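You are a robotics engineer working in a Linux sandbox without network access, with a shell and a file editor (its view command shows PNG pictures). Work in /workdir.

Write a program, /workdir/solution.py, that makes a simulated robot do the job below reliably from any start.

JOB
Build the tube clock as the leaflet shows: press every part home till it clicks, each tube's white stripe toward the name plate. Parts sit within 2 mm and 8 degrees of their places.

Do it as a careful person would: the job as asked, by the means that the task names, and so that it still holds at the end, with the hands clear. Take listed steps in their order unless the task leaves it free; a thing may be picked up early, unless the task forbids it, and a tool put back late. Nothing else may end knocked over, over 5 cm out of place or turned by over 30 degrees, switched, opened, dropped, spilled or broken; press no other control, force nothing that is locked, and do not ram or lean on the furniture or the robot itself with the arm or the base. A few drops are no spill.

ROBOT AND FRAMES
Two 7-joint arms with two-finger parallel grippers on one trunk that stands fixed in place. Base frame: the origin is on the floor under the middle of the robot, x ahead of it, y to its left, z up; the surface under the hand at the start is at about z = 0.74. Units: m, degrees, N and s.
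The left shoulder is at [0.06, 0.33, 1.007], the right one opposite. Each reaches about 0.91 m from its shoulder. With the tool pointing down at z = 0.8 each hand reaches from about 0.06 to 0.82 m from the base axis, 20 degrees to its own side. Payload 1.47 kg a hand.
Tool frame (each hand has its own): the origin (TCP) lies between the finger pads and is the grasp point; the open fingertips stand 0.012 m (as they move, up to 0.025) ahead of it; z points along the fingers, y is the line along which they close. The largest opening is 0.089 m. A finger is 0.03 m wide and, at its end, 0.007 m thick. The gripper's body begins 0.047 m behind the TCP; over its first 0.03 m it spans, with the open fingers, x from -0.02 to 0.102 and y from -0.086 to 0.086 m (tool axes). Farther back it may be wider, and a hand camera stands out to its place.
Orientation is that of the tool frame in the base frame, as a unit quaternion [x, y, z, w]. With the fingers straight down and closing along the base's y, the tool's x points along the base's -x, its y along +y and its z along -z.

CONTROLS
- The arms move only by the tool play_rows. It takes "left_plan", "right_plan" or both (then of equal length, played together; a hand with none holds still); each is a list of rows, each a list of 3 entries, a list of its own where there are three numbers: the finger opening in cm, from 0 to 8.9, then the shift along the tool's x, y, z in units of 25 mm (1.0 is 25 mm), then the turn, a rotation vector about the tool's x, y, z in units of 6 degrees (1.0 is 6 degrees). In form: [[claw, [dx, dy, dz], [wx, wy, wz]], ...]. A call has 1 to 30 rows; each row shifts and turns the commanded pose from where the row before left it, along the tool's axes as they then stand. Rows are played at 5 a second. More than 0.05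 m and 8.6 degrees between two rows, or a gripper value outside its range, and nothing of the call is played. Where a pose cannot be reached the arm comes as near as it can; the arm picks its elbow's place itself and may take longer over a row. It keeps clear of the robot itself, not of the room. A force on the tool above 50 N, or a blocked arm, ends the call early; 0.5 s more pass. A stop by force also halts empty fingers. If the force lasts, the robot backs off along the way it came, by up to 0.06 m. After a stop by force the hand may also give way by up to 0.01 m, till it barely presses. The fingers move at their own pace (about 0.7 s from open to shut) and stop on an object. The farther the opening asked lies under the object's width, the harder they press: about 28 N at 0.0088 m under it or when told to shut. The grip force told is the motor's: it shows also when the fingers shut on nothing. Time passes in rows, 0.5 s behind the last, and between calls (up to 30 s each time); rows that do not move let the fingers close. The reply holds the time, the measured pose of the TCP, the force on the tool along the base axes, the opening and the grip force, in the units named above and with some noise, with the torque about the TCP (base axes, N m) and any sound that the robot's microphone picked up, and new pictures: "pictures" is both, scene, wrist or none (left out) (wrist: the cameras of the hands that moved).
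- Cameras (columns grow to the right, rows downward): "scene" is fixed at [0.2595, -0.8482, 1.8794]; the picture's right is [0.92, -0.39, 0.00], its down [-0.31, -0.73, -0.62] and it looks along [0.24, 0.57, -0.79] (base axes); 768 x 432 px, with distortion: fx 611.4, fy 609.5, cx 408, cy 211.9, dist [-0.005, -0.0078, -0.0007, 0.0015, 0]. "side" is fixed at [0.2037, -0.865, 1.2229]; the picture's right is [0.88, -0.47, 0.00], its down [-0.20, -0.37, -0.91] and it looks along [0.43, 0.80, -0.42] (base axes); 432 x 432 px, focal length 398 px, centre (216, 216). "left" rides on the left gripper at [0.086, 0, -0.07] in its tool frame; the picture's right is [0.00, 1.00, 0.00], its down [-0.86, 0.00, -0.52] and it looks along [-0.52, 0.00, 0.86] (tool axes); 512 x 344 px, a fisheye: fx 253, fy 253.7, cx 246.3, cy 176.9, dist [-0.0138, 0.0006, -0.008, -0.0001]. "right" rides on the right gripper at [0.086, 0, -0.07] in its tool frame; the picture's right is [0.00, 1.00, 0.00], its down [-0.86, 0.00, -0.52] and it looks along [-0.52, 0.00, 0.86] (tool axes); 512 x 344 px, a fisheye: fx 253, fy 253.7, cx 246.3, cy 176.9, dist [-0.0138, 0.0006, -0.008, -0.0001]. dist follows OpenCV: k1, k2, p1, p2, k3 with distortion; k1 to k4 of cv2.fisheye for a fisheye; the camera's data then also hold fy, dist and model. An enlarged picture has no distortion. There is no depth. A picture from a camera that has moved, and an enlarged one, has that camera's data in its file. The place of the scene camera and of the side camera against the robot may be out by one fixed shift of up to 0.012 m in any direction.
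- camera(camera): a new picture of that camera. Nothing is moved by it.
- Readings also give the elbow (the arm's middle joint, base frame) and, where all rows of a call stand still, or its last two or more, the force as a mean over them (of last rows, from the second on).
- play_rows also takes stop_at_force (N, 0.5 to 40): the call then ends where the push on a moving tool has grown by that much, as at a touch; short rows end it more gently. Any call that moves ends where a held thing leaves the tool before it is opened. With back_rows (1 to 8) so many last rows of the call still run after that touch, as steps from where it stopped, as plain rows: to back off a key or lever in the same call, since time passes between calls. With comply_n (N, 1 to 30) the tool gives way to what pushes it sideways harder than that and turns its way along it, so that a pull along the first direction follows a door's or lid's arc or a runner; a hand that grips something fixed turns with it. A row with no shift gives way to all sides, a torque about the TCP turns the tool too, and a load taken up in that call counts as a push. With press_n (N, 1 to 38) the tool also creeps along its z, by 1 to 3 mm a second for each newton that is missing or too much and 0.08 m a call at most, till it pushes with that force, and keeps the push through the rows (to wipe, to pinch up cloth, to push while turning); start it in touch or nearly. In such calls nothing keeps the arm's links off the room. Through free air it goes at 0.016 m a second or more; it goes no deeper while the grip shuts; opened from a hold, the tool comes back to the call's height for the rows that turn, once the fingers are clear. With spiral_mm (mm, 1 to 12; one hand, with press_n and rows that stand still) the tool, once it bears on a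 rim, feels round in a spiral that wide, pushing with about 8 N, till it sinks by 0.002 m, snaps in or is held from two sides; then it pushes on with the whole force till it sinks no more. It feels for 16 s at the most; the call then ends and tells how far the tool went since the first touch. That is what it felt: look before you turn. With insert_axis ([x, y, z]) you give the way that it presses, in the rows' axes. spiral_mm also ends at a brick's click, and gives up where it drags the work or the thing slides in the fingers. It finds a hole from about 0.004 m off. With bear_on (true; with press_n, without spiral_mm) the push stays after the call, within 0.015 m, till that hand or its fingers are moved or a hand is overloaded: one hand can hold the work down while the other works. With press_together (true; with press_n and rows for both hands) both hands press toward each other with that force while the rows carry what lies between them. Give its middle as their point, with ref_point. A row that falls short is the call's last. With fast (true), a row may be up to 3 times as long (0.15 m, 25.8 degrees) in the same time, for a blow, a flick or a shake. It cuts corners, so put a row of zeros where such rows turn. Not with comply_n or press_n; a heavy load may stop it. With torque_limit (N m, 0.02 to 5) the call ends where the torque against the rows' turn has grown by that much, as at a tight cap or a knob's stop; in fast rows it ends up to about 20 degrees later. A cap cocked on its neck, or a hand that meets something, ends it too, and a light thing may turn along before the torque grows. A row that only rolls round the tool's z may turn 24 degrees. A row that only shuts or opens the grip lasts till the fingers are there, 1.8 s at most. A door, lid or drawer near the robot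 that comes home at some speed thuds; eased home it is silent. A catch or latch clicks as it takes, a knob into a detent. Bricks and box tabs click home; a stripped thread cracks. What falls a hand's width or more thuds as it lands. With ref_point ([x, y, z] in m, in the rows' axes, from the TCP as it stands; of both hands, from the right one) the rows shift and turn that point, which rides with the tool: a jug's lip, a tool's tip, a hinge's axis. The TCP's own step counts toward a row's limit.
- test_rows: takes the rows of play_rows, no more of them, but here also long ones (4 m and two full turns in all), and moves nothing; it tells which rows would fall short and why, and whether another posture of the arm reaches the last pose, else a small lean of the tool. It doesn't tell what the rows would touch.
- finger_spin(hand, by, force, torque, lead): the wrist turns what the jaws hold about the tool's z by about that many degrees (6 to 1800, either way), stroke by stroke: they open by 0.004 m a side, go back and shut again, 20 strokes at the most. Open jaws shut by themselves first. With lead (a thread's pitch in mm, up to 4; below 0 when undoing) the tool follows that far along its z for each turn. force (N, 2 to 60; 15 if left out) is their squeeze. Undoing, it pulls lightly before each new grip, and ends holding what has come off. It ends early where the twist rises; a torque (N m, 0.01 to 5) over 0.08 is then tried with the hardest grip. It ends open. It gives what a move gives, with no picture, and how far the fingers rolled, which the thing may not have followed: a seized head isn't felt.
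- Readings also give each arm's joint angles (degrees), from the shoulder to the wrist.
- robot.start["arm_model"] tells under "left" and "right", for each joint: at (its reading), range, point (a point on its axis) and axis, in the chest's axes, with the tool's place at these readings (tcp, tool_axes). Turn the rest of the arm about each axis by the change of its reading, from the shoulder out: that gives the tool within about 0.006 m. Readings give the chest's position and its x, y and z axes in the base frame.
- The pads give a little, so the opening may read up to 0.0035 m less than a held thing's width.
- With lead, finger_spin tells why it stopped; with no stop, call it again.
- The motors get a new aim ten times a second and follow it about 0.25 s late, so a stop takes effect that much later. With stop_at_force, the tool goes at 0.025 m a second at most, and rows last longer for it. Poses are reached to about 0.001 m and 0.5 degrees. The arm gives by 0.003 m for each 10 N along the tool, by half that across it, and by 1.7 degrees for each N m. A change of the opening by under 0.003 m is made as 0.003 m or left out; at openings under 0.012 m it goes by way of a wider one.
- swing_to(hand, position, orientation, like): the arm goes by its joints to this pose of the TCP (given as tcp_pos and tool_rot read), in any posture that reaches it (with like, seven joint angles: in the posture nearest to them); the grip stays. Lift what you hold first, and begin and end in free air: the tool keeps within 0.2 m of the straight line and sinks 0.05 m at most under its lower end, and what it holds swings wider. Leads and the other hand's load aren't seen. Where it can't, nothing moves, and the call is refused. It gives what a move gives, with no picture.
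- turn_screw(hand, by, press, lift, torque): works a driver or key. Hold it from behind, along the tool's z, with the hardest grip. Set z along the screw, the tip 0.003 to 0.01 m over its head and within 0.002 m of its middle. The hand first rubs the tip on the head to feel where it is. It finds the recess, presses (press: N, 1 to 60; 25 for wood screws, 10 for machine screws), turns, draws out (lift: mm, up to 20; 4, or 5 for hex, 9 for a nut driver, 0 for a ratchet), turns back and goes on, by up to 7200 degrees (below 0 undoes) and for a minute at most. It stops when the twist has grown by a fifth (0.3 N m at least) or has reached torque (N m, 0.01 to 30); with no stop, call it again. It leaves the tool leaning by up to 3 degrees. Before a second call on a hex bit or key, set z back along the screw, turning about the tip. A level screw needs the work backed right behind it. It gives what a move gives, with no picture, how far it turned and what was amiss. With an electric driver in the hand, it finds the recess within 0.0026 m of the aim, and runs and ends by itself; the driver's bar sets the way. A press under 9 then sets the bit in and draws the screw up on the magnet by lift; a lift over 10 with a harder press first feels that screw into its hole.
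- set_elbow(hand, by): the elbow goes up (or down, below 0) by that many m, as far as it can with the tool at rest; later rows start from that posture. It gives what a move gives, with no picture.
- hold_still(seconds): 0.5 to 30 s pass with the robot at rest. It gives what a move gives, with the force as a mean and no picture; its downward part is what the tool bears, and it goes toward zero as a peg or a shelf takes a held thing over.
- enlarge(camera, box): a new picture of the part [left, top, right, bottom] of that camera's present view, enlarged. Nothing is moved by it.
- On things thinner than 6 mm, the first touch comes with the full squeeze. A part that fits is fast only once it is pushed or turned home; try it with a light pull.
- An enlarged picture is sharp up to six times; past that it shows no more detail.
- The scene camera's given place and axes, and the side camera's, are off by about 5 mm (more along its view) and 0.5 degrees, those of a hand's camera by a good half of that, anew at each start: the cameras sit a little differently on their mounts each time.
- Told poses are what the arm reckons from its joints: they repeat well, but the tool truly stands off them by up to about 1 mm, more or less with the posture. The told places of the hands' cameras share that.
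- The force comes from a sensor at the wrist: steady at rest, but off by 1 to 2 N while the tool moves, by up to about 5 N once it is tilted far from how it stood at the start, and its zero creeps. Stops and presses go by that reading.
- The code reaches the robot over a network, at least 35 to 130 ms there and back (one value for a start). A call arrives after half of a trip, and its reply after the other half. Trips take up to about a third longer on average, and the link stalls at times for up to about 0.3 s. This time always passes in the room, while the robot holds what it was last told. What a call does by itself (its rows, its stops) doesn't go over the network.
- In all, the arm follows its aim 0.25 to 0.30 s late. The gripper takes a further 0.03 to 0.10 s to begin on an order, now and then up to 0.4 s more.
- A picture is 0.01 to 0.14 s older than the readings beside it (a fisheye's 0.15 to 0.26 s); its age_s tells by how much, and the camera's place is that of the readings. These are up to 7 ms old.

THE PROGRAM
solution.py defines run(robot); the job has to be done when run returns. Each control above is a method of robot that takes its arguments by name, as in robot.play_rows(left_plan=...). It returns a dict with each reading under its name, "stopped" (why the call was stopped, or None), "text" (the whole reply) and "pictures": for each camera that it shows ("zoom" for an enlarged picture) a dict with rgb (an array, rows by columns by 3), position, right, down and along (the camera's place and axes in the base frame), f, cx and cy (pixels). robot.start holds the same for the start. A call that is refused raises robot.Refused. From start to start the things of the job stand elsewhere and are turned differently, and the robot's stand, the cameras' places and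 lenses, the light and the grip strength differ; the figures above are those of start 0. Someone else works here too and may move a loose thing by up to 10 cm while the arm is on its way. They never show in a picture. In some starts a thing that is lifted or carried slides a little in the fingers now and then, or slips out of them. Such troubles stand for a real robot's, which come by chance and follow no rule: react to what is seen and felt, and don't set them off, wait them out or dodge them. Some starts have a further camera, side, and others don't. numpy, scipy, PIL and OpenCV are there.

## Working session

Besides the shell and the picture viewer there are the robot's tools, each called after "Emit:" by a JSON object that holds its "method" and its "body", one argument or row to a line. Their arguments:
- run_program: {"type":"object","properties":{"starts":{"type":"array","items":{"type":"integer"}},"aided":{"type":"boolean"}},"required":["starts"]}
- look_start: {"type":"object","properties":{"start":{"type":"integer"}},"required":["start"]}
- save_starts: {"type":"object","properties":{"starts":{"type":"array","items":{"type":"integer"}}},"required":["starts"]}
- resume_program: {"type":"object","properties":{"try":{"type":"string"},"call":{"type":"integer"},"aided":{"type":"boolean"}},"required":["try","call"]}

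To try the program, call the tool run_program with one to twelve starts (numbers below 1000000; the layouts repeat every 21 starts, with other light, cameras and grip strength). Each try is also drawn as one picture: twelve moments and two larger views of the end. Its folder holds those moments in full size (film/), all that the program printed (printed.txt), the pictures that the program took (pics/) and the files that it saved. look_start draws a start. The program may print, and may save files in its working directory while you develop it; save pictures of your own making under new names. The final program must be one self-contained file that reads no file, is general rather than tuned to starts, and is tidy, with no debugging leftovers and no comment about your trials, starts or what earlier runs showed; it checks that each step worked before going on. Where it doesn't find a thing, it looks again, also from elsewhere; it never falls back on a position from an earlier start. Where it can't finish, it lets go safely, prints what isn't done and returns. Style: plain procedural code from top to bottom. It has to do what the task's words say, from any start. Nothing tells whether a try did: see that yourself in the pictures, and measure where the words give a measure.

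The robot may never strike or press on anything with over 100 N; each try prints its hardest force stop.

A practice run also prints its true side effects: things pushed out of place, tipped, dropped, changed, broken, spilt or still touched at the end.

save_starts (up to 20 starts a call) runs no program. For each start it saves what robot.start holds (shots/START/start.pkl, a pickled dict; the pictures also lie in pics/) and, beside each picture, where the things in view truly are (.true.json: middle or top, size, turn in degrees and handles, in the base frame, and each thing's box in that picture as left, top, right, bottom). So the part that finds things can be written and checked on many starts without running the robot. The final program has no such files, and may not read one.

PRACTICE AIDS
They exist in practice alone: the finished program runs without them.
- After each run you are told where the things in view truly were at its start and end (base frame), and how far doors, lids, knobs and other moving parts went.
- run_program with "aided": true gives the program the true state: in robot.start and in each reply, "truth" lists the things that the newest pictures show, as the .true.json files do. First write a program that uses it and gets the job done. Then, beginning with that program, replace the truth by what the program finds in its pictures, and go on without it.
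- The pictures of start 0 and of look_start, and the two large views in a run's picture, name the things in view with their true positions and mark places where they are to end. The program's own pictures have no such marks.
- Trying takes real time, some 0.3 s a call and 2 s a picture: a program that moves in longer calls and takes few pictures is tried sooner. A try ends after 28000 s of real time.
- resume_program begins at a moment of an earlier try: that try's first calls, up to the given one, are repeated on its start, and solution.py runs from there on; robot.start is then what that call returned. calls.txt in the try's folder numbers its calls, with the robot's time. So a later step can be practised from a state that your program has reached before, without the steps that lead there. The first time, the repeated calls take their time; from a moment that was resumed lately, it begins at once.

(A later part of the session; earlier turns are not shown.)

```bash
cd /workdir; cat src/a_geom.py src/b_model.py src/c_vision.py
```

```text
from functools import cache
from itertools import islice, product

import cv2
import numpy as np
from scipy.ndimage import map_coordinates
from scipy.spatial import ConvexHull
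from scipy.spatial.transform import Rotation

MM = 0.001
TABLE_Z = 0.74
HANDS = ("left", "right")
OTHER = {"left": "right", "right": "left"}
X, Y, Z = np.eye(3)
RANDOM = np.random.default_rng(0)


# ---------------------------------------------------------------- poses

def shift(x=0.0, y=0.0, z=0.0):
    """A pose (4 x 4) that only translates."""
    pose = np.eye(4)
    pose[:3, 3] = x, y, z
    return pose


def spin(axis, degrees):
    """A pose that only turns; the axis may carry a length of its own."""
    pose = np.eye(4)
    pose[:3, :3] = cv2.Rodrigues(np.radians(degrees) * np.asarray(axis, float))[0]
    return pose


def turned_about(point, yaw):
    """A turn about the upright through a point."""
    return shift(*point) @ spin(Z, yaw) @ shift(*-point)


def inverse(pose):
    return np.linalg.inv(pose)


def place(pose, points):
    return np.asarray(points) @ pose[:3, :3].T + pose[:3, 3]


def turn_vector(pose):
    """The turn of a pose as a rotation vector in degrees."""
    return np.degrees(Rotation.from_matrix(pose[:3, :3]).as_rotvec())


def heading(vector):
    return np.degrees(np.arctan2(vector[1], vector[0]))


def wrap(degrees):
    return (degrees + 180) % 360 - 180


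def tilt_of(pose):
    return np.degrees(np.arccos(np.clip(pose[2, 2], -1, 1)))


def apart(a, b):
    """The level distance between two poses."""
    return np.hypot(*(a[:2, 3] - b[:2, 3]))


# ---------------------------------------------------------------- shapes
# A thing is a list of convex solids (colour, corners, traced), lowest first, given in mm
# from the middle of its foot. The outlines of the traced solids serve for measuring.

def block(colour, x, y, z0, z1, half_x, half_y, traced=False):
    corners = [[x + a * half_x, y + b * half_y, z] for z in {z0, z1} for a in (-1, 1) for b in (-1, 1)]
    return colour, np.array(corners) * MM, traced


def lathe(colour, x, y, profile, traced=False):
    """A round solid from its (height, radius) pairs."""
    angles = np.arange(32) * np.pi / 16
    corners = [[x + r * np.cos(a), y + r * np.sin(a), z] for z, r in profile for a in angles]
    return colour, np.array(corners) * MM, traced


def board(colour, length):
    return [block("black", 0, -9, 0, 6, length / 2 - 3, 1.3), block("black", 0, 9, 0, 6, length / 2 - 6, 1.3),
            block(colour, 0, 0, 6, 7.6, length / 2, 11.5), block(colour, 0, 0, 7.6, 7.6, length / 2, 11.5, True)]


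MODULES = {"timer": (-10, 28, "red"), "logic": (-54, 44, "blue"),
           "buzzer": (66, 20, "yellow"), "power": (30, 36, "green")}
TUBE_XS = (-101, -71, -15, 15, 71, 101)
LAMP_XS = (-43, 43)
KNOB_XS = (-108, 108)

SHAPES = {
    "timer": board("red", 28) + [
        block("silver", 10.5, 2, 7.6, 10.8, 1.2, 3.8), lathe("black", -2, 1.8, [(7.6, 9), (13.6, 9)]),
        lathe("black", -2, 1.8, [(13.6, 8.3), (15.6, 8.3)]), lathe("silver", -2, 1.8, [(15.6, 7.9)], True)],
    "logic": board("blue", 44) + [
        block("black", 13, 1.5, 7.6, 9.6, 5, 4.5), block("silver", -7, 1.6, 7.6, 15.6, 12, 8.5),
        block("silver", -7, 1.6, 15.5, 15.5, 11.6, 8.1, True)],
    "buzzer": board("yellow", 20) + [
        lathe("black", 0, 2, [(7.6, 8), (16.5, 8), (17.3, 7.2)], True), lathe("silver", 0, 2, [(17.3, 1.4)], True)],
    "power": board("green", 36) + [
        lathe("navy", 10, 2, [(7.6, 4.4), (18.3, 4.4)], True), block("yellow", -6, 1.5, 7.6, 18.1, 8.3, 8.2, True),
        block("black", -6, 1.5, 18.5, 18.5, 2.8, 8.3)],
    "hood": [block("smoke", 0, 0, 0, 26.3, 84.3, 20, True)],
    "knob": [lathe("gold", 0, 0, [(0, 10.45)], True), lathe("gold", 0, 0, [(0, 11), (15, 11)]),
             lathe("gold", 0, 0, [(15, 10.45)], True)],
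    "lamp": [lathe("brass", 0, 0, [(0, 2.3), (7, 2.3)]), lathe("black", 0, 0, [(6.8, 5.45), (25.3, 5.45)], True),
             lathe("orange", 0, 0, [(25.3, 4), (38.7, 4), (40.7, 3.46), (42.2, 2), (42.7, 0.5)], True)],
    "tube": [lathe("black", 0, 0, [(0, 6), (7.5, 6)]), lathe("black", 0, 0, [(7.6, 10.9), (16.3, 10.9)], True),
             lathe("glass", 0, 0, [(17, 9.3), (54, 9.3), (59, 5)]), lathe("beige", 0, 0, [(49, 7.6)], True)],
    "plinth": [block("brown", 0, 0, 0, 22, 129.5, 57), block("black", 0, 0, 23.6, 23.6, 124, 51.5)]
    + [block(colour, x, 27, 23.6, 23.6, length / 2 + 1, 14) for x, length, colour in MODULES.values()]
    + [block("white", x, y, 29.8, 29.8, length / 2 - short, 3.06, True)
       for x, length, _ in MODULES.values() for y, short in ((18, 1.28), (36, 4.28))]
    + [lathe("white", x, -26, [(30.2, 12 if x in TUBE_XS else 6)], True) for x in TUBE_XS + LAMP_XS],
}


def tip_reach(gap):
    """How far the fingertips stand ahead of the TCP at an opening."""
    return np.sqrt(0.055 ** 2 - ((gap - 0.019) / 2) ** 2) - 0.0296


def hand_solids(gap):
    """The gripper in its tool frame: both fingers with their knuckles, then palm, wrist and cameras."""
    half, tip = gap / 2 / MM, tip_reach(gap) / MM
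    solids = []
    for side in (-1, 1):
        solids += [block("hand", 0, side * (half + 3.5), tip - 12, tip, 15, 3.5),
                   block("hand", 0, side * (half + 7), tip - 47, tip - 12, 15.5, 7),
                   block("hand", 0, side * (34 + 0.7 * half), -70, tip - 47, 13, 24)]
    return solids + [block("hand", 0, 0, -90, -47, 24, 52), block("hand", 0, 0, -260, -90, 42, 50),
                     block("hand", 88, 0, -100, -60, 18, 15), block("hand", -48, 0, -125, -80, 14, 17)]


# ---------------------------------------------------------------- pictures

def project(picture, points):
    """The pixels at which points of the base frame show."""
    local = place(inverse(picture["pose"]), points)
    x, y, z = local[..., 0], local[..., 1], local[..., 2]
    if picture.get("model") == "fisheye":
        radius = np.maximum(np.hypot(x, y), 1e-9)
        angle = np.arctan2(radius, z)
        scale = angle * np.polyval(np.r_[picture["dist"][::-1], 1], angle ** 2) / radius
    else:
        scale = 1 / np.maximum(z, 1e-3)
    return np.stack([picture["cx"] + picture["f"] * x * scale,
                     picture["cy"] + picture.get("fy", picture["f"]) * y * scale], -1)


def camera_pose(picture):
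    pose = shift(*picture["position"])
    pose[:3, :3] = np.array([picture["right"], picture["down"], picture["along"]]).T
    return pose


def remount(picture, correction):
    """The picture with its camera set right on its mount."""
    mount = picture["mount"] @ correction
    return dict(picture, mount=mount, pose=mount @ inverse(picture["mount"]) @ picture["pose"])


def draw_solids(picture, solids, pose, size):
    """A map of which solid (counted from 1) shows at each pixel."""
    labels = np.zeros(size, np.uint8)
    from_below = (picture["pose"] - pose)[:3, 3] @ pose[:3, 2] < 0
    for number, (_, corners, _) in sorted(enumerate(solids, 1), reverse=bool(from_below)):
        hull = cv2.convexHull(project(picture, place(pose, corners)).astype(np.float32))
        cv2.fillConvexPoly(labels, np.round(hull * 16).astype(np.int32), number, shift=4)
    return labels


def outline(picture, corners, pose):
    """Points along a solid's outline as the camera sees it, with their outward directions."""
    pixels = project(picture, place(pose, corners))
    order = cv2.convexHull(pixels.astype(np.float32), returnPoints=False).ravel()
    ring = np.r_[order, order[0]]
    run = np.r_[0, np.cumsum(np.linalg.norm(np.diff(corners[ring], axis=0), axis=1))]
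    steps = np.linspace(0, run[-1], int(np.clip(run[-1] / (2 * MM), 16, 80)), endpoint=False) + 0.3 * MM
    points = np.stack([np.interp(steps, run, corners[ring, k]) for k in range(3)], 1)
    along = np.diff(pixels[ring], axis=0)[np.searchsorted(run, steps).clip(1, len(order)) - 1]
    return points, along[:, ::-1] * [1, -1] / np.maximum(np.linalg.norm(along, axis=1), 1e-9)[:, None]


def sample(image, pixels, order=1):
    """An image's values at pixels; 0 outside it."""
    return map_coordinates(image, [pixels[..., 1], pixels[..., 0]], order=order)


def trace_edges(picture, solids, pose, reach):
    """Find a thing's outlines within reach (m) of where the pose puts them.

    Gives the model's points, the pixels found for them, the outward directions, the pixels
    per metre and the edges' contrast."""
    labels = draw_solids(picture, solids, pose, picture["free"].shape)
    found = [(np.zeros((0, 3)), np.zeros((0, 2)), np.zeros((0, 2)), np.zeros(0), np.zeros(0))]
    for number, (colour, corners, traced) in enumerate(solids, 1):
        if not traced:
            continue
        points, normals = outline(picture, corners, pose)
        pixels = project(picture, place(pose, points))
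        scale = picture["f"] / np.linalg.norm(place(pose, corners.mean(0)) - picture["pose"][:3, 3])
        steps = np.arange(-1, 1.001, 0.5 / max(2.5, round(reach * scale))) * max(2.5, round(reach * scale))
        lines = pixels[:, None] + steps[:, None] * normals[:, None]
        seen = (sample(labels, pixels - 2 * normals, 0) == number) & (sample(labels, pixels + 2 * normals, 0) < number)
        seen &= sample(picture["free"], lines, 0).all(1)
        if not seen.any():
            continue
        points, normals, pixels, lines = points[seen], normals[seen], pixels[seen], lines[seen]
        across = normals[:, None, ::-1] * [1.5, -1.5]
        profiles = np.stack([sum(sample(layer, lines + k * across) for k in (-1, 0, 1)) / 3
                             for layer in picture["layers"]], -1)
        rim = np.stack([sample(layer, pixels - max(3, reach * scale / 2) * normals) for layer in picture["layers"]], -1)
        unlike = np.linalg.norm(profiles - (255 if colour == "white" else np.median(rim, 0)), axis=-1)
        rise = unlike[:, 2:] - unlike[:, :-2]
        rows, peak = np.arange(len(rise)), rise[:, 1:-1].argmax(1) + 1
        before, top, after = (rise[rows, peak + k] for k in (-1, 0, 1))
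        offset = steps[peak + 1] + 0.25 * (before - after) / np.minimum(before - 2 * top + after, -1e-6)
        contrast = top * (top >= before) * (top >= after)
        found.append((points, pixels + offset[:, None] * normals, normals, np.full(len(points), scale), contrast))
    return [np.concatenate(column) for column in zip(*found)]


def nudge(values):
    """A small motion from three shifts (mm) and three turns (degrees)."""
    return shift(*np.asarray(values[:3]) * MM) @ spin(values[3:6], 1)


def fit_pose(pictures, solids, pose, slack, reach=3.0, mount_slack=1e-3):
    """Refine a pose by a thing's outlines.

    slack tells how far it may be off in its own axes (three times mm, three times degrees).
    Gives the pose, the share of the outline that agrees and the correction of the camera."""
    slack = np.r_[np.maximum(slack, 1e-3), np.ones(6) * mount_slack]
    values, share = np.zeros(12), 0.0

    def corrected(values):
        return pose @ nudge(values[:6] * slack[:6]), [remount(p, nudge(values[6:] * slack[6:])) for p in pictures]

    def misses(values):
        now, views = corrected(values)
        return np.concatenate([((project(view, place(now, points)) - pixels) * normals).sum(1) / scale / MM
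                               for view, (points, pixels, normals, scale, _) in zip(views, edges)])

    for step in reach, max(0.6 * reach, 0.8), max(0.3 * reach, 0.8), 0.8, 0.6:
        now, views = corrected(values)
        edges = [trace_edges(view, solids, now, step * MM) for view in views]
        weight = np.clip((np.concatenate([edge[4] for edge in edges]) - 1) / 3, 0, 1)
        if weight.sum() < 8:
            return pose, 0.0, np.eye(4)
        miss = misses(values)
        slopes = np.stack([(misses(values + 0.01 * unit) - miss) / 0.01 for unit in np.eye(12)], 1)
        change = np.zeros(12)
        for width in np.geomspace(step, 0.25 * step, 8):
            trust = weight / (1 + ((miss + slopes @ change) / width) ** 2) ** 2 / (3 * width) ** 2
            change = -np.linalg.solve(slopes.T * trust @ slopes + np.eye(12), slopes.T * trust @ miss + values)
        values = values + change
        share = np.mean((np.abs(miss + slopes @ change) < 0.35) & (weight > 0.3))
    return corrected(values)[0], share, nudge(values[6:] * slack[6:])


def edge_map(picture):
    """Each pixel's edge as a complex number: its size tells how clear it is, its angle is twice its direction."""
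    slopes = [np.dstack(np.gradient(cv2.GaussianBlur(np.sqrt(layer), (0, 0), 1))) @ [1j, 1] for layer in picture["layers"]]
    energy = cv2.GaussianBlur(np.sum(np.abs(slopes) ** 2, 0), (0, 0), 4)
    return np.sum(np.square(slopes), 0) / (energy + 15 * np.median(energy) + 1e-6)


def learn_marks(picture, solids, pose):
    """The edges that an enlarged picture shows on a thing: their places in its frame and their directions."""
    edges, camera = edge_map(picture), inverse(pose) @ picture["pose"]
    rows, columns = np.nonzero((np.abs(edges) > 0.6) & (picture["free"] > 0))
    rays = np.stack([columns - picture["cx"], rows - picture["cy"], 0 * rows + picture["f"]], 1) @ camera[:3, :3].T
    rays /= np.linalg.norm(rays, axis=1)[:, None]
    depth = np.full(len(rays), np.inf)
    for colour, corners, _ in solids:
        faces = ConvexHull(np.r_[corners, corners - 0.2 * MM * Z]).equations
        slant = rays @ faces[:, :3].T
        crossing = (0.5 * MM - faces @ camera[:, 3]) / slant
        enter, leave = np.where(slant < 0, crossing, 0).max(1), np.where(slant > 0, crossing, 1).min(1)
        # What shows through glass is not part of the thing, and of the smoked hood only the rim is.
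        hit = (enter < leave) & (leave - enter < {"glass": 0, "smoke": 4 * MM}.get(colour, 1))
        depth[hit] = np.minimum(depth, enter + 0.6 * MM)[hit]
    kept = np.nonzero(depth < np.inf)[0]
    kept = kept[::len(kept) // 700 + 1]
    return camera[:3, 3] + depth[kept, None] * rays[kept], np.angle(edges[rows[kept], columns[kept]])


def follow_marks(picture, points, angles, frame, spread):
    """How marks have moved in a frame, as for nudge; spread tells what to expect. Also gives how clear they are."""
    edges, middle, scatter = edge_map(picture), np.zeros(6), np.diag(np.square(spread))
    for blur in 5, 4, 3, 2, 1.5, 1, 1, 1, 0.7, 0.7, 0.7, 0.7:
        tries = RANDOM.multivariate_normal(middle, scatter, 500)
        turns = Rotation.from_rotvec(np.radians(tries[:, 3:])).as_matrix()
        moved = points @ turns.transpose(0, 2, 1) + tries[:, None, :3] * MM
        pixels = project(picture, place(frame, moved)).astype(np.float32)
        scores = sum(cv2.remap(cv2.GaussianBlur(part, (0, 0), blur), pixels, None, cv2.INTER_LINEAR) @ wave / len(wave)
                     for part, wave in ((edges.real, np.cos(angles)), (edges.imag, np.sin(angles))))
        best = tries[np.argsort(0.003 * abs(scores.max()) * np.square(tries / spread).sum(1) - scores)[:40]]
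        middle, scatter = best.mean(0), 1.5 * np.cov(best.T)
    return middle, scores.max()
```

```bash
cd /workdir; cat src/d_find.py src/e_motion.py
```

```text
# ---------------------------------------------------------------- finding things

# Red over green, blue over green and brightness, as logarithms against the table: middle and spread.
COLOURS = {
    "table": ((0, 0, 0), (0.035, 0.03, 0.25)), "wood": ((0.5, -0.58, 0.2), (0.05, 0.07, 0.2)),
    "black": ((0.16, -0.1, -0.95), (0.12, 0.1, 0.33)), "brown": ((0.42, -0.26, -0.48), (0.1, 0.09, 0.22)),
    "red": ((1, -0.22, -0.7), (0.33, 0.08, 0.4)), "blue": ((-0.08, 0.27, -0.55), (0.18, 0.13, 0.25)),
    "yellow": ((0.42, -0.95, 0), (0.08, 0.38, 0.3)), "green": ((-0.3, -0.55, -0.42), (0.27, 0.16, 0.22)),
    "brass": ((0.46, -0.9, 0.1), (0.05, 0.14, 0.35)), "shade": ((0.25, -0.45, -0.45), (0.14, 0.2, 0.25)),
    "orange": ((0.8, -0.6, -0.4), (0.15, 0.22, 0.28)), "navy": ((0.13, 0.03, -0.86), (0.1, 0.18, 0.3)),
    "silver": ((0.27, -0.22, 0.45), (0.05, 0.05, 0.4)), "white": ((0.28, -0.24, 0.25), (0.05, 0.05, 0.5)),
    "beige": ((0.28, -0.25, 0.1), (0.05, 0.05, 0.22)), "smoke": ((0.23, -0.14, -0.17), (0.04, 0.04, 0.15)),
    "glass": ((0.14, -0.09, -0.21), (0.09, 0.08, 0.3)), "gleam": ((0.29, -0.62, 0.6), (0.05, 0.1, 0.2)),
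}
# Two more layers of evidence follow these: for brass in any light, and for the table or a wooden rack.
LAYER = {colour: number for number, colour in enumerate([*COLOURS, "gold", "ground"])}

# The colours that give a thing away, each with the height (mm) at which it shows on an upright thing.
# The first shows however the thing lies.
KEYS = {"timer": {"red": 8}, "logic": {"blue": 8, "silver": 15}, "buzzer": {"yellow": 8, "black": 16},
        "power": {"green": 8, "yellow": 17}, "hood": {"smoke": 26}, "knob": {"brass": 14},
        "lamp": {"orange": 34}, "tube": {"black": 12, "beige": 50}, "plinth": {"black": 24}}
ROUND = ("knob", "lamp", "tube")
# The turns by which a thing may have tipped over, each with how far (mm) it is then off the table.
TIPS = {"lamp": [(90 * Y, 0), (45 * Y, 7)], "tube": [(88 * Y, 0)], "knob": [(90 * Y, 0)],
        "hood": [(90 * X, 0), (180 * X, 0)],
        **dict.fromkeys(MODULES, [(180 * X, 0), (110 * X, 0), (-110 * X, 0), (105 * Y, 0), (-105 * Y, 0)])}

CELL = 2 * MM
GRID = np.stack(np.meshgrid(np.arange(0.25, 1.05, CELL), np.arange(-0.75, 0.8, CELL), [TABLE_Z], indexing="ij"), -1)[:, :, 0]


def cell_of(points):
    """Row and column of points in the maps of the table."""
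    cells = np.round((np.asarray(points)[..., :2] - GRID[0, 0, :2]) / CELL).astype(int)
    return tuple(np.moveaxis(cells.clip(0, np.array(GRID.shape[:2]) - 1), -1, 0))


def weigh_colours(picture, thinning=1):
    """The picture, with every so many pixels kept, and how strongly each speaks for each colour."""
    picture = dict(picture, **{key: picture[key] / thinning for key in ("f", "fy", "cx", "cy") if key in picture})
    picture["free"] = picture["free"][::thinning, ::thinning]
    picture["layers"] = red, _, blue = [layer[::thinning, ::thinning] for layer in picture["layers"]]
    table = blue >= min(1.25, np.quantile(blue / (red + 2), 0.9)) * (red + 2)
    logs = [np.log(layer / (np.median(layer[table]) + 1) + 0.1) for layer in picture["layers"]]
    features = logs[0] - logs[1], logs[2] - logs[1], logs[1]
    density = np.stack([(1 + sum(((feature - m) / s) ** 2 for feature, m, s in zip(features, middle, spread)) / 6) ** -4
                        / float(np.prod(spread)) for middle, spread in COLOURS.values()])
    others = density[1:].mean(0) + 2
    evidence = np.log(density / (0.5 * density[0] + others)).clip(-1.5, 1.5)
    evidence[0] = np.log(density[0] / others).clip(-2, 0.7)
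    gold = evidence[[LAYER["brass"], LAYER["shade"], LAYER["gleam"]]].max(0)
    ground = np.maximum(evidence[0], evidence[LAYER["wood"]].clip(-2, 0.4))
    return dict(picture, evidence=np.r_[evidence, [gold, ground]] * picture["free"], surface=GRID, cells={})


def table_map(pictures, colour, height):
    """How strongly the pictures speak for a colour at a height (mm) over each cell of the table."""
    total, weight = -0.3, 0.3
    for picture in pictures:
        if height not in picture["cells"]:
            picture["cells"][height] = project(picture, picture["surface"] + height * MM * Z).astype(np.float32)
        evidence, free = (cv2.remap(layer, picture["cells"][height], None, cv2.INTER_LINEAR)
                          for layer in (picture["evidence"][LAYER[colour]], picture["free"].astype(np.float32)))
        nearness = (0.4 / np.linalg.norm(GRID - picture["pose"][:3, 3], axis=-1)) ** 2
        total, weight = total + nearness * evidence, weight + nearness * free
    return total / weight


def corners_of(solids, pose):
    return place(pose, np.concatenate([corners for _, corners, _ in solids]))


def middle_of(solids, pose):
    corners = corners_of(solids, np.eye(4))
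    return place(pose, (corners.min(0) + corners.max(0)) / 2)


def lowest(solids, pose):
    return corners_of(solids, pose)[:, 2].min()


def resting(solids, turn, spot):
    """The pose of a thing that is turned so and rests with its middle over the spot."""
    x, y, _ = spot - middle_of(solids, turn)
    return shift(x, y, spot[2] - lowest(solids, turn)) @ turn


def agreement(pictures, solids, pose, shifts):
    """For each shift of the pose, how well the thing's colours and the bare table or wood round it match the pictures."""
    middle, total, weight = middle_of(solids, pose), 0, 1e-9
    layers = np.array([LAYER["ground"]] + [LAYER[colour] for colour, _, _ in solids])
    for picture in pictures:
        scale = picture["f"] / np.linalg.norm(middle - picture["pose"][:3, 3])
        rim = int(3 * MM * scale + 1.5)
        pixels = project(picture, corners_of(solids, pose))
        corner, size = pixels.min(0).astype(int) - rim, np.ptp(pixels, axis=0).astype(int) + 2 * rim + 2
        labels = draw_solids(dict(picture, cx=picture["cx"] - corner[0], cy=picture["cy"] - corner[1]),
                             solids, pose, size[::-1])
        rows, columns = np.nonzero(cv2.dilate(labels, np.ones((2 * rim + 1,) * 2, np.uint8)))
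        chosen = np.linspace(0, len(rows) - 1, min(len(rows), 250 + 50 * len(solids))).astype(int)
        rows, columns = rows[chosen], columns[chosen]
        moves = np.round(project(picture, middle + shifts) - project(picture, middle)).astype(int) + corner
        at = tuple((moves[:, k, None] + index).clip(0, limit - 1)
                   for k, index, limit in zip((1, 0), (rows, columns), picture["free"].shape))
        labels = labels[rows, columns]
        share = np.where(labels > 0, 1 / max(1, np.sum(labels > 0)), 0.5 / max(1, np.sum(labels == 0)))
        seen = picture["free"][at] @ (share * (labels > 0))
        total = total + scale * (seen * (picture["evidence"][(layers[labels],) + at] @ share) - 0.1 * (1 - seen))
        weight = weight + scale * (0.9 * seen + 0.1)
    return total / weight


def rank(pictures, solids, poses, radius):
    """Each pose shifted, within a radius, to where it matches the pictures best; with its score, the best first."""
    steps = np.linspace(-radius, radius, 2 * int(min(radius / (1.5 * MM), 6)) + 1)
    shifts = np.stack(np.meshgrid(steps, steps, [0]), -1).reshape(-1, 3)
    found = []
    for pose in poses:
        scores = agreement(pictures, solids, pose, shifts) - (0.15 if tilt_of(pose) > 5 else 0)
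        found.append((scores.max(), shift(*shifts[scores.argmax()]) @ pose))
    return sorted(found, key=lambda entry: -entry[0])


def match(pictures, solids, poses, radius):
    """The best score and pose of a thing that is within a radius, and a few degrees of yaw, of one of the poses."""
    score, pose = rank(pictures, solids, poses, radius)[0]
    for yaw_step in 4, 1.5:
        radius = max(radius / 3, 1.6 * MM)
        poses = [turned_about(middle_of(solids, pose), k * yaw_step) @ pose for k in (0, -1, 1, -2, 2)]
        score, pose = rank(pictures, solids, poses, radius)[0]
    return score, pose


def match_freely(pictures, solids, pose):
    """Like match, for a thing that may lie askew on something else. It takes pictures from two sides."""
    ray = middle_of(solids, pose) - pictures[-1]["pose"][:3, 3]
    turn, shifts, best = np.eye(4), np.outer(np.linspace(-0.06, 0.06, 61), ray / np.linalg.norm(ray)), -np.inf
    for spread in np.geomspace(1, 0.15, 150):
        scores = np.mean([agreement([picture], solids, turn @ pose, shifts) for picture in pictures], 0)
        if scores.max() > best:
            best, pose = scores.max(), shift(*shifts[scores.argmax()]) @ turn @ pose
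        middle = middle_of(solids, pose)
        turn = shift(*middle) @ spin(RANDOM.normal(size=3), 15 * spread) @ shift(*-middle)
        shifts = RANDOM.normal(size=(60, 3)) * 3 * MM * spread
    return best, shift(z=max(0, TABLE_Z - lowest(solids, pose))) @ pose


def ways_to_rest(kind, spot, fallen):
    """The poses in which a thing may be found at a spot: upright and, if asked for, fallen over."""
    return [shift(z=height * MM) @ resting(SHAPES[kind], spin(Z, yaw) @ spin(tip, 1), spot)
            for tip, height in [(0 * Y, 0)] + (TIPS[kind] if fallen else [])
            for yaw in ([0] if kind in ROUND and tip[1] % 180 == 0 else range(0, 360, 15))]


def candidates(pictures, kind, allowed, count):
    """The places at which a kind's colours show best, with bare ground round them."""
    sizes = np.ptp(corners_of(SHAPES[kind], np.eye(4)), axis=0)
    upright = np.mean([table_map(pictures, colour, height) for colour, height in KEYS[kind].items()], 0)
    fallen, bare = table_map(pictures, next(iter(KEYS[kind])), 8), 0.6 * table_map(pictures, "ground", 8)
    blur = 0.25 * sizes[:2].min() / CELL
    strength = np.max([cv2.GaussianBlur(colours - bare, (0, 0), blur)
                       + cv2.GaussianBlur(1.7 * bare - colours, (0, 0), 5 * blur) for colours in (upright, fallen)], 0)
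    strength[~allowed] = -np.inf
    spots = []
    for _ in range(count):
        spots.append(pictures[0]["surface"][np.unravel_index(strength.argmax(), strength.shape)])
        strength[np.linalg.norm((GRID - spots[-1])[..., :2], axis=-1) < max(0.5 * sizes.max(), 0.025)] = -np.inf
    return spots


def best_views(pictures, spot):
    """The three nearest pictures that show a spot."""
    seeing = [picture for picture in pictures if sample(picture["free"], project(picture, spot[None]), 0)[0]]
    return sorted(seeing, key=lambda picture: np.linalg.norm(picture["pose"][:3, 3] - spot))[:3]


def search(pictures, kind, solids, allowed, count, fallen=False):
    """The likeliest poses of things of a kind, each with its score, the best first."""
    radius = {"plinth": 0.06, "hood": 0.05}.get(kind, 0.015)
    found = [match(best_views(pictures, spot), solids, ways_to_rest(kind, spot, fallen), radius)
             for spot in candidates(pictures, kind, allowed, count) if best_views(pictures, spot)]
    return sorted(found, key=lambda entry: -entry[0])


def stripe_heading(picture, pose):
    """Which way a standing tube's white stripe faces, or None if the picture does not show it."""
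    angles = heading(picture["pose"][:3, 3] - pose[:3, 3]) + np.arange(-84, 85)
    ring = 11 * MM * np.stack([np.cos(np.radians(angles)), np.sin(np.radians(angles)), 0 * angles], 1)
    pixels = project(picture, pose[:3, 3] + ring[:, None] + np.outer(np.arange(10, 14.1, 0.5) * MM, Z))
    light = np.median(np.log(sample(np.min(picture["layers"], 0), pixels) + 8), 1)
    sums = np.convolve(light, np.ones(8) / 8, "valid")
    contrast = np.minimum(sums[12:-20], sums[20:-12]) - np.maximum(sums[:-32], sums[32:])
    if contrast.max() < 0.5:
        return None
    near = np.abs(np.arange(len(light)) - contrast.argmax() - 19.5) < 16
    return np.average(angles[near], weights=np.clip(2 * (light[near] - light[near].min()) / np.ptp(light[near]) - 0.7, 0, 0.6))


def knob_by_bore(pictures, pose):
    """A knob's pose, end for end as the dark bore in its foot tells, judged by the end that shows best."""
    ends = pose, pose @ shift(z=0.015) @ spin(Y, 180)

    def facing(view):
        camera = place(inverse(ends[view[1]]), view[0]["pose"][:3, 3])
        return -camera[2] / np.linalg.norm(camera)

    picture, end = max(product(pictures, (0, 1)), key=facing)
    middle, ring = (np.median(sample(picture["layers"][1], project(picture, place(ends[end], circle))))
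                    for _, circle, _ in (lathe("gold", 0, 0, [(0, radius)]) for radius in (1.5, 7)))
    return ends[end if middle < 0.75 * ring else 1 - end]


# ---------------------------------------------------------------- arms

ARMS = {}
SIDE = {"left": 1, "right": -1}
SWING_Z = 0.95
SWING_RADIUS = 0.64
WRIST = -0.22 * Z
WRIST_UNDERSIDE = 0.045 * np.array(list(product((-1, 0, 1), (-1, 0, 1), [-1])))


class Setback(Exception):
    """A step did not work and has to be tried afresh."""


def take_readings(reply):
    """Keep the newest readings of both arms, and whether the part in a hand was heard to click."""
    for hand, arm in ARMS.items():
        if arm["load"] and "snap" in str(reply.get("heard")):
            arm["load"]["clicked"] = True
        if hand + "_tcp_pos" in reply:
            arm["tool"] = shift(*reply[hand + "_tcp_pos"])
            arm["tool"][:3, :3] = Rotation.from_quat(reply[hand + "_tool_rot"]).as_matrix()
            arm["gap"] = reply[hand + "_finger_gap"]
            arm["joints"] = np.array(reply[hand + "_joint angles"])
    return reply


def learn_arms(start):
    for hand in HANDS:
        model, chest = start["arm_model"][hand], np.array(start["chest position"])
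        rest = shift(*(chest + model["tcp"]))
        rest[:3, :3] = Rotation.from_matrix(np.array(model["tool_axes"]).T).as_matrix()
        axes = np.array(model["axis"])
        ARMS[hand] = {"at": np.array(model["at"]), "range": np.array(model["range"]), "rest": rest,
                      "points": chest + model["point"], "axes": axes / np.linalg.norm(axes, axis=1)[:, None],
                      "opening": start[hand + "_finger_gap"], "lens": start["pictures"][hand], "fix": np.eye(4),
                      "load": None, "parked": False}
    take_readings(start)
    for arm in ARMS.values():
        arm["mount"] = inverse(arm["tool"]) @ camera_pose(arm["lens"])
        arm["aim"] = arm["tool"]


def nearest_hand(point):
    return min(HANDS, key=lambda hand: np.linalg.norm(point - ARMS[hand]["points"][0]))


def arm_chain(hand, joints):
    """The tool's pose and each joint's point and axis at these joint angles."""
    arm, moved, points, axes = ARMS[hand], np.eye(4), [], []
    for point, axis, angle in zip(arm["points"], arm["axes"], joints - arm["at"]):
        points.append(place(moved, point))
        axes.append(moved[:3, :3] @ axis)
        link = spin(axis, angle)
        link[:3, 3] = point - link[:3, :3] @ point
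        moved = moved @ link
    return moved @ arm["rest"], np.array(points), np.array(axes)


def joints_for(hand, tool):
    """Joint angles of the elbow-up posture for a tool pose, or None if it is out of easy reach."""
    arm = ARMS[hand]
    wrist = place(tool, -0.25 * Z) - arm["points"][0]
    joints = np.array([heading(wrist) * arm["axes"][0, 2], 20, 0, 90, 0, 70, 0])
    now, _, axes = arm_chain(hand, joints)
    joints[6] = heading([now[:3, 0] @ tool[:3, 0], np.cross(now[:3, 0], tool[:3, 0]) @ axes[6]])
    low, high = arm["range"][:, 0] + 10, arm["range"][:, 1] - 10
    ease = np.array([1, 1, 0.35, 1, 0.6, 1, 1])
    for _ in range(25):
        now, points, axes = arm_chain(hand, joints)
        miss = np.r_[tool[:3, 3] - now[:3, 3], 0.25 * cv2.Rodrigues(tool[:3, :3] @ now[:3, :3].T)[0].ravel()]
        if np.linalg.norm(miss) < 0.3 * MM:
            joints[6] = wrap(joints[6])
            return joints if np.all((low < joints) & (joints < high)) else None
        jacobian = np.vstack([np.cross(axes, now[:3, 3] - points).T, 0.25 * axes.T]) * ease
        change = np.degrees(jacobian.T @ np.linalg.solve(jacobian @ jacobian.T + 2e-4 * np.eye(6), miss)) * ease
        joints = joints + change * min(1, 25 / np.abs(change).max())
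    return None


def tool_down(yaw, lean=0.0):
    """The tool pointing down with its camera toward yaw, leaning so that the camera rises."""
    return spin(Z, yaw) @ spin(Y, -lean) @ spin(X, 180)


def raised(pose, height):
    return shift(z=height) @ pose


def drawn_in(hand, tool, point, radius):
    """A tool pose moved level toward the shoulder till a point of its frame is within a radius of it."""
    outward = (place(tool, point) - ARMS[hand]["points"][0])[:2]
    return shift(*outward * min(0, radius / np.linalg.norm(outward) - 1)) @ tool


def overhead(hand, tool):
    """The pose over a tool pose from which the arm swings clear of everything."""
    return drawn_in(hand, raised(tool, max(0, SWING_Z - tool[2, 3])), np.zeros(3), SWING_RADIUS)


def check_load(hand):
    arm = ARMS[hand]
    if arm["load"] and not arm["load"]["clicked"] and arm["gap"] < arm["load"]["width"] - 3.5 * MM:
        raise Setback(f"the {arm['load']['kind']} slipped")


def play(robot, hand, poses, **options):
    """Lead the tool through poses, one a row. Unless the options ask for one, a stop is a setback."""
    arm, rows = ARMS[hand], []
    for pose in poses:
        step, arm["aim"] = inverse(arm["aim"]) @ pose, pose
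        rows.append([arm["opening"] * 100, (step[:3, 3] / 0.025).tolist(), (turn_vector(step) / 6).tolist()])
    for first in range(0, len(rows), 30):
        reply = take_readings(robot.play_rows(**{hand + "_plan": rows[first:first + 30]}, **options))
        if reply["stopped"]:
            break
    short = np.linalg.norm(arm["aim"][:3, 3] - arm["tool"][:3, 3]) > 5 * MM
    if reply["stopped"] or short or "press_n" in options:
        arm["aim"] = arm["tool"]
    check_load(hand)
    if not options and (reply["stopped"] or short):
        raise Setback(f"the {hand} arm was held up: {reply['stopped'] or 'it fell short'}")
    return reply


def stay(robot, hand, rows, **options):
    return play(robot, hand, [ARMS[hand]["aim"]] * rows, **options)


def move_straight(robot, hand, goal, pace=0.035, **options):
    """Move the tool along a line, by pace (m) a row."""
    start = ARMS[hand]["aim"]
    way, turn = goal[:3, 3] - start[:3, 3], turn_vector(inverse(start) @ goal)
    count = int(max(np.linalg.norm(way) / pace, np.linalg.norm(turn) / 8)) + 1
    return play(robot, hand, [shift(*way * k / count) @ start @ spin(turn, k / count) for k in range(1, count + 1)], **options)


def set_opening(robot, hand, opening):
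    ARMS[hand]["opening"] = float(np.clip(opening, 0, 0.089))
    return stay(robot, hand, 2)


def joint_path(hand, goal):
    """Poses on a straight line to a goal, along which the tool turns as the joints would turn it."""
    arm, joints, path = ARMS[hand], joints_for(hand, goal), []
    if joints is None:
        raise Setback("a pose is out of reach")
    way, turning = (goal - arm["aim"])[:3, 3], joints - arm["joints"]
    for share in np.linspace(0, 1, int(max(np.linalg.norm(way) / 0.03, np.abs(turning).sum() / 7)) + 2):
        path.append(arm_chain(hand, arm["joints"] + share * turning)[0])
        path[-1][:3, 3] = arm["aim"][:3, 3] + share * way
    return path


def swing(robot, hand, goal):
    """Take the tool to a pose in free air, by way of the poses overhead."""
    arm, over = ARMS[hand], overhead(hand, goal)
    if not np.allclose(overhead(hand, arm["aim"]), arm["aim"], atol=2 * MM):
        move_straight(robot, hand, overhead(hand, arm["aim"]))
    path = joint_path(hand, over)
    try:
        reply = take_readings(robot.swing_to(hand=hand, position=over[:3, 3].tolist(), like=joints_for(hand, over).tolist(),
                                             orientation=Rotation.from_matrix(over[:3, :3]).as_quat().tolist()))
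    except robot.Refused:
        reply = play(robot, hand, path + [over])
    arm["aim"] = arm["tool"] if reply["stopped"] else over
    check_load(hand)
    if reply["stopped"]:
        raise Setback(f"the {hand} arm was held up: {reply['stopped']}")
    if not np.allclose(over, goal):
        move_straight(robot, hand, goal)


def park(robot, hand):
    if not ARMS[hand]["parked"]:
        swing(robot, hand, shift(0.28, 0.5 * SIDE[hand], 1.03) @ tool_down(35 * SIDE[hand]))
        ARMS[hand]["parked"] = True


def travel(robot, hand, goal):
    """Swing one arm to a pose, with the other out of its way."""
    park(robot, OTHER[hand])
    ARMS[hand]["parked"] = False
    swing(robot, hand, goal)


def prepare(hand, picture):
    """Add to a hand camera's picture its pose, its smoothed layers and where the hand hides nothing."""
    arm = ARMS[hand]
    mount = arm["tool"] @ arm["mount"]
    picture = remount(dict(picture, pose=camera_pose(dict(picture, position=mount[:3, 3])), mount=mount), arm["fix"])
    free = draw_solids(picture, hand_solids(arm["gap"])[:7], arm["tool"], picture["rgb"].shape[:2]) == 0
    if picture.get("model") == "fisheye":
        rows, columns = np.indices(free.shape)
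        free &= np.hypot(columns - picture["cx"], rows - picture["cy"]) < picture["f"]
    picture["free"] = cv2.erode(free.astype(np.uint8), np.ones((15, 15), np.uint8), borderValue=0)
    picture["layers"] = cv2.split(cv2.GaussianBlur(picture["rgb"].astype(np.float32), (0, 0), 0.8))
    return picture


def wide_view(robot, hand):
    take_readings(robot.hold_still(seconds=0.5))
    return prepare(hand, robot.camera(camera=hand)["pictures"][hand])


def close_up(robot, hand, points, margin=0.012):
    """An enlarged picture around points of the base frame."""
    arm = ARMS[hand]
    take_readings(robot.hold_still(seconds=0.5))
    lens = dict(arm["lens"], pose=arm["tool"] @ arm["mount"])
    pixels = project(lens, points)
    distance = np.linalg.norm(np.mean(points, 0) - lens["pose"][:3, 3])
    size = np.array(lens["rgb"].shape[1::-1])
    half = np.clip(np.ptp(pixels, axis=0).max() / 2 + margin * lens["f"] / distance, 43, 150)
    middle = np.clip((pixels.min(0) + pixels.max(0)) / 2, half, size - half)
    box = np.r_[middle - half, middle + half].astype(int).tolist()
    return prepare(hand, robot.enlarge(camera=hand, box=box)["pictures"]["zoom"])
```

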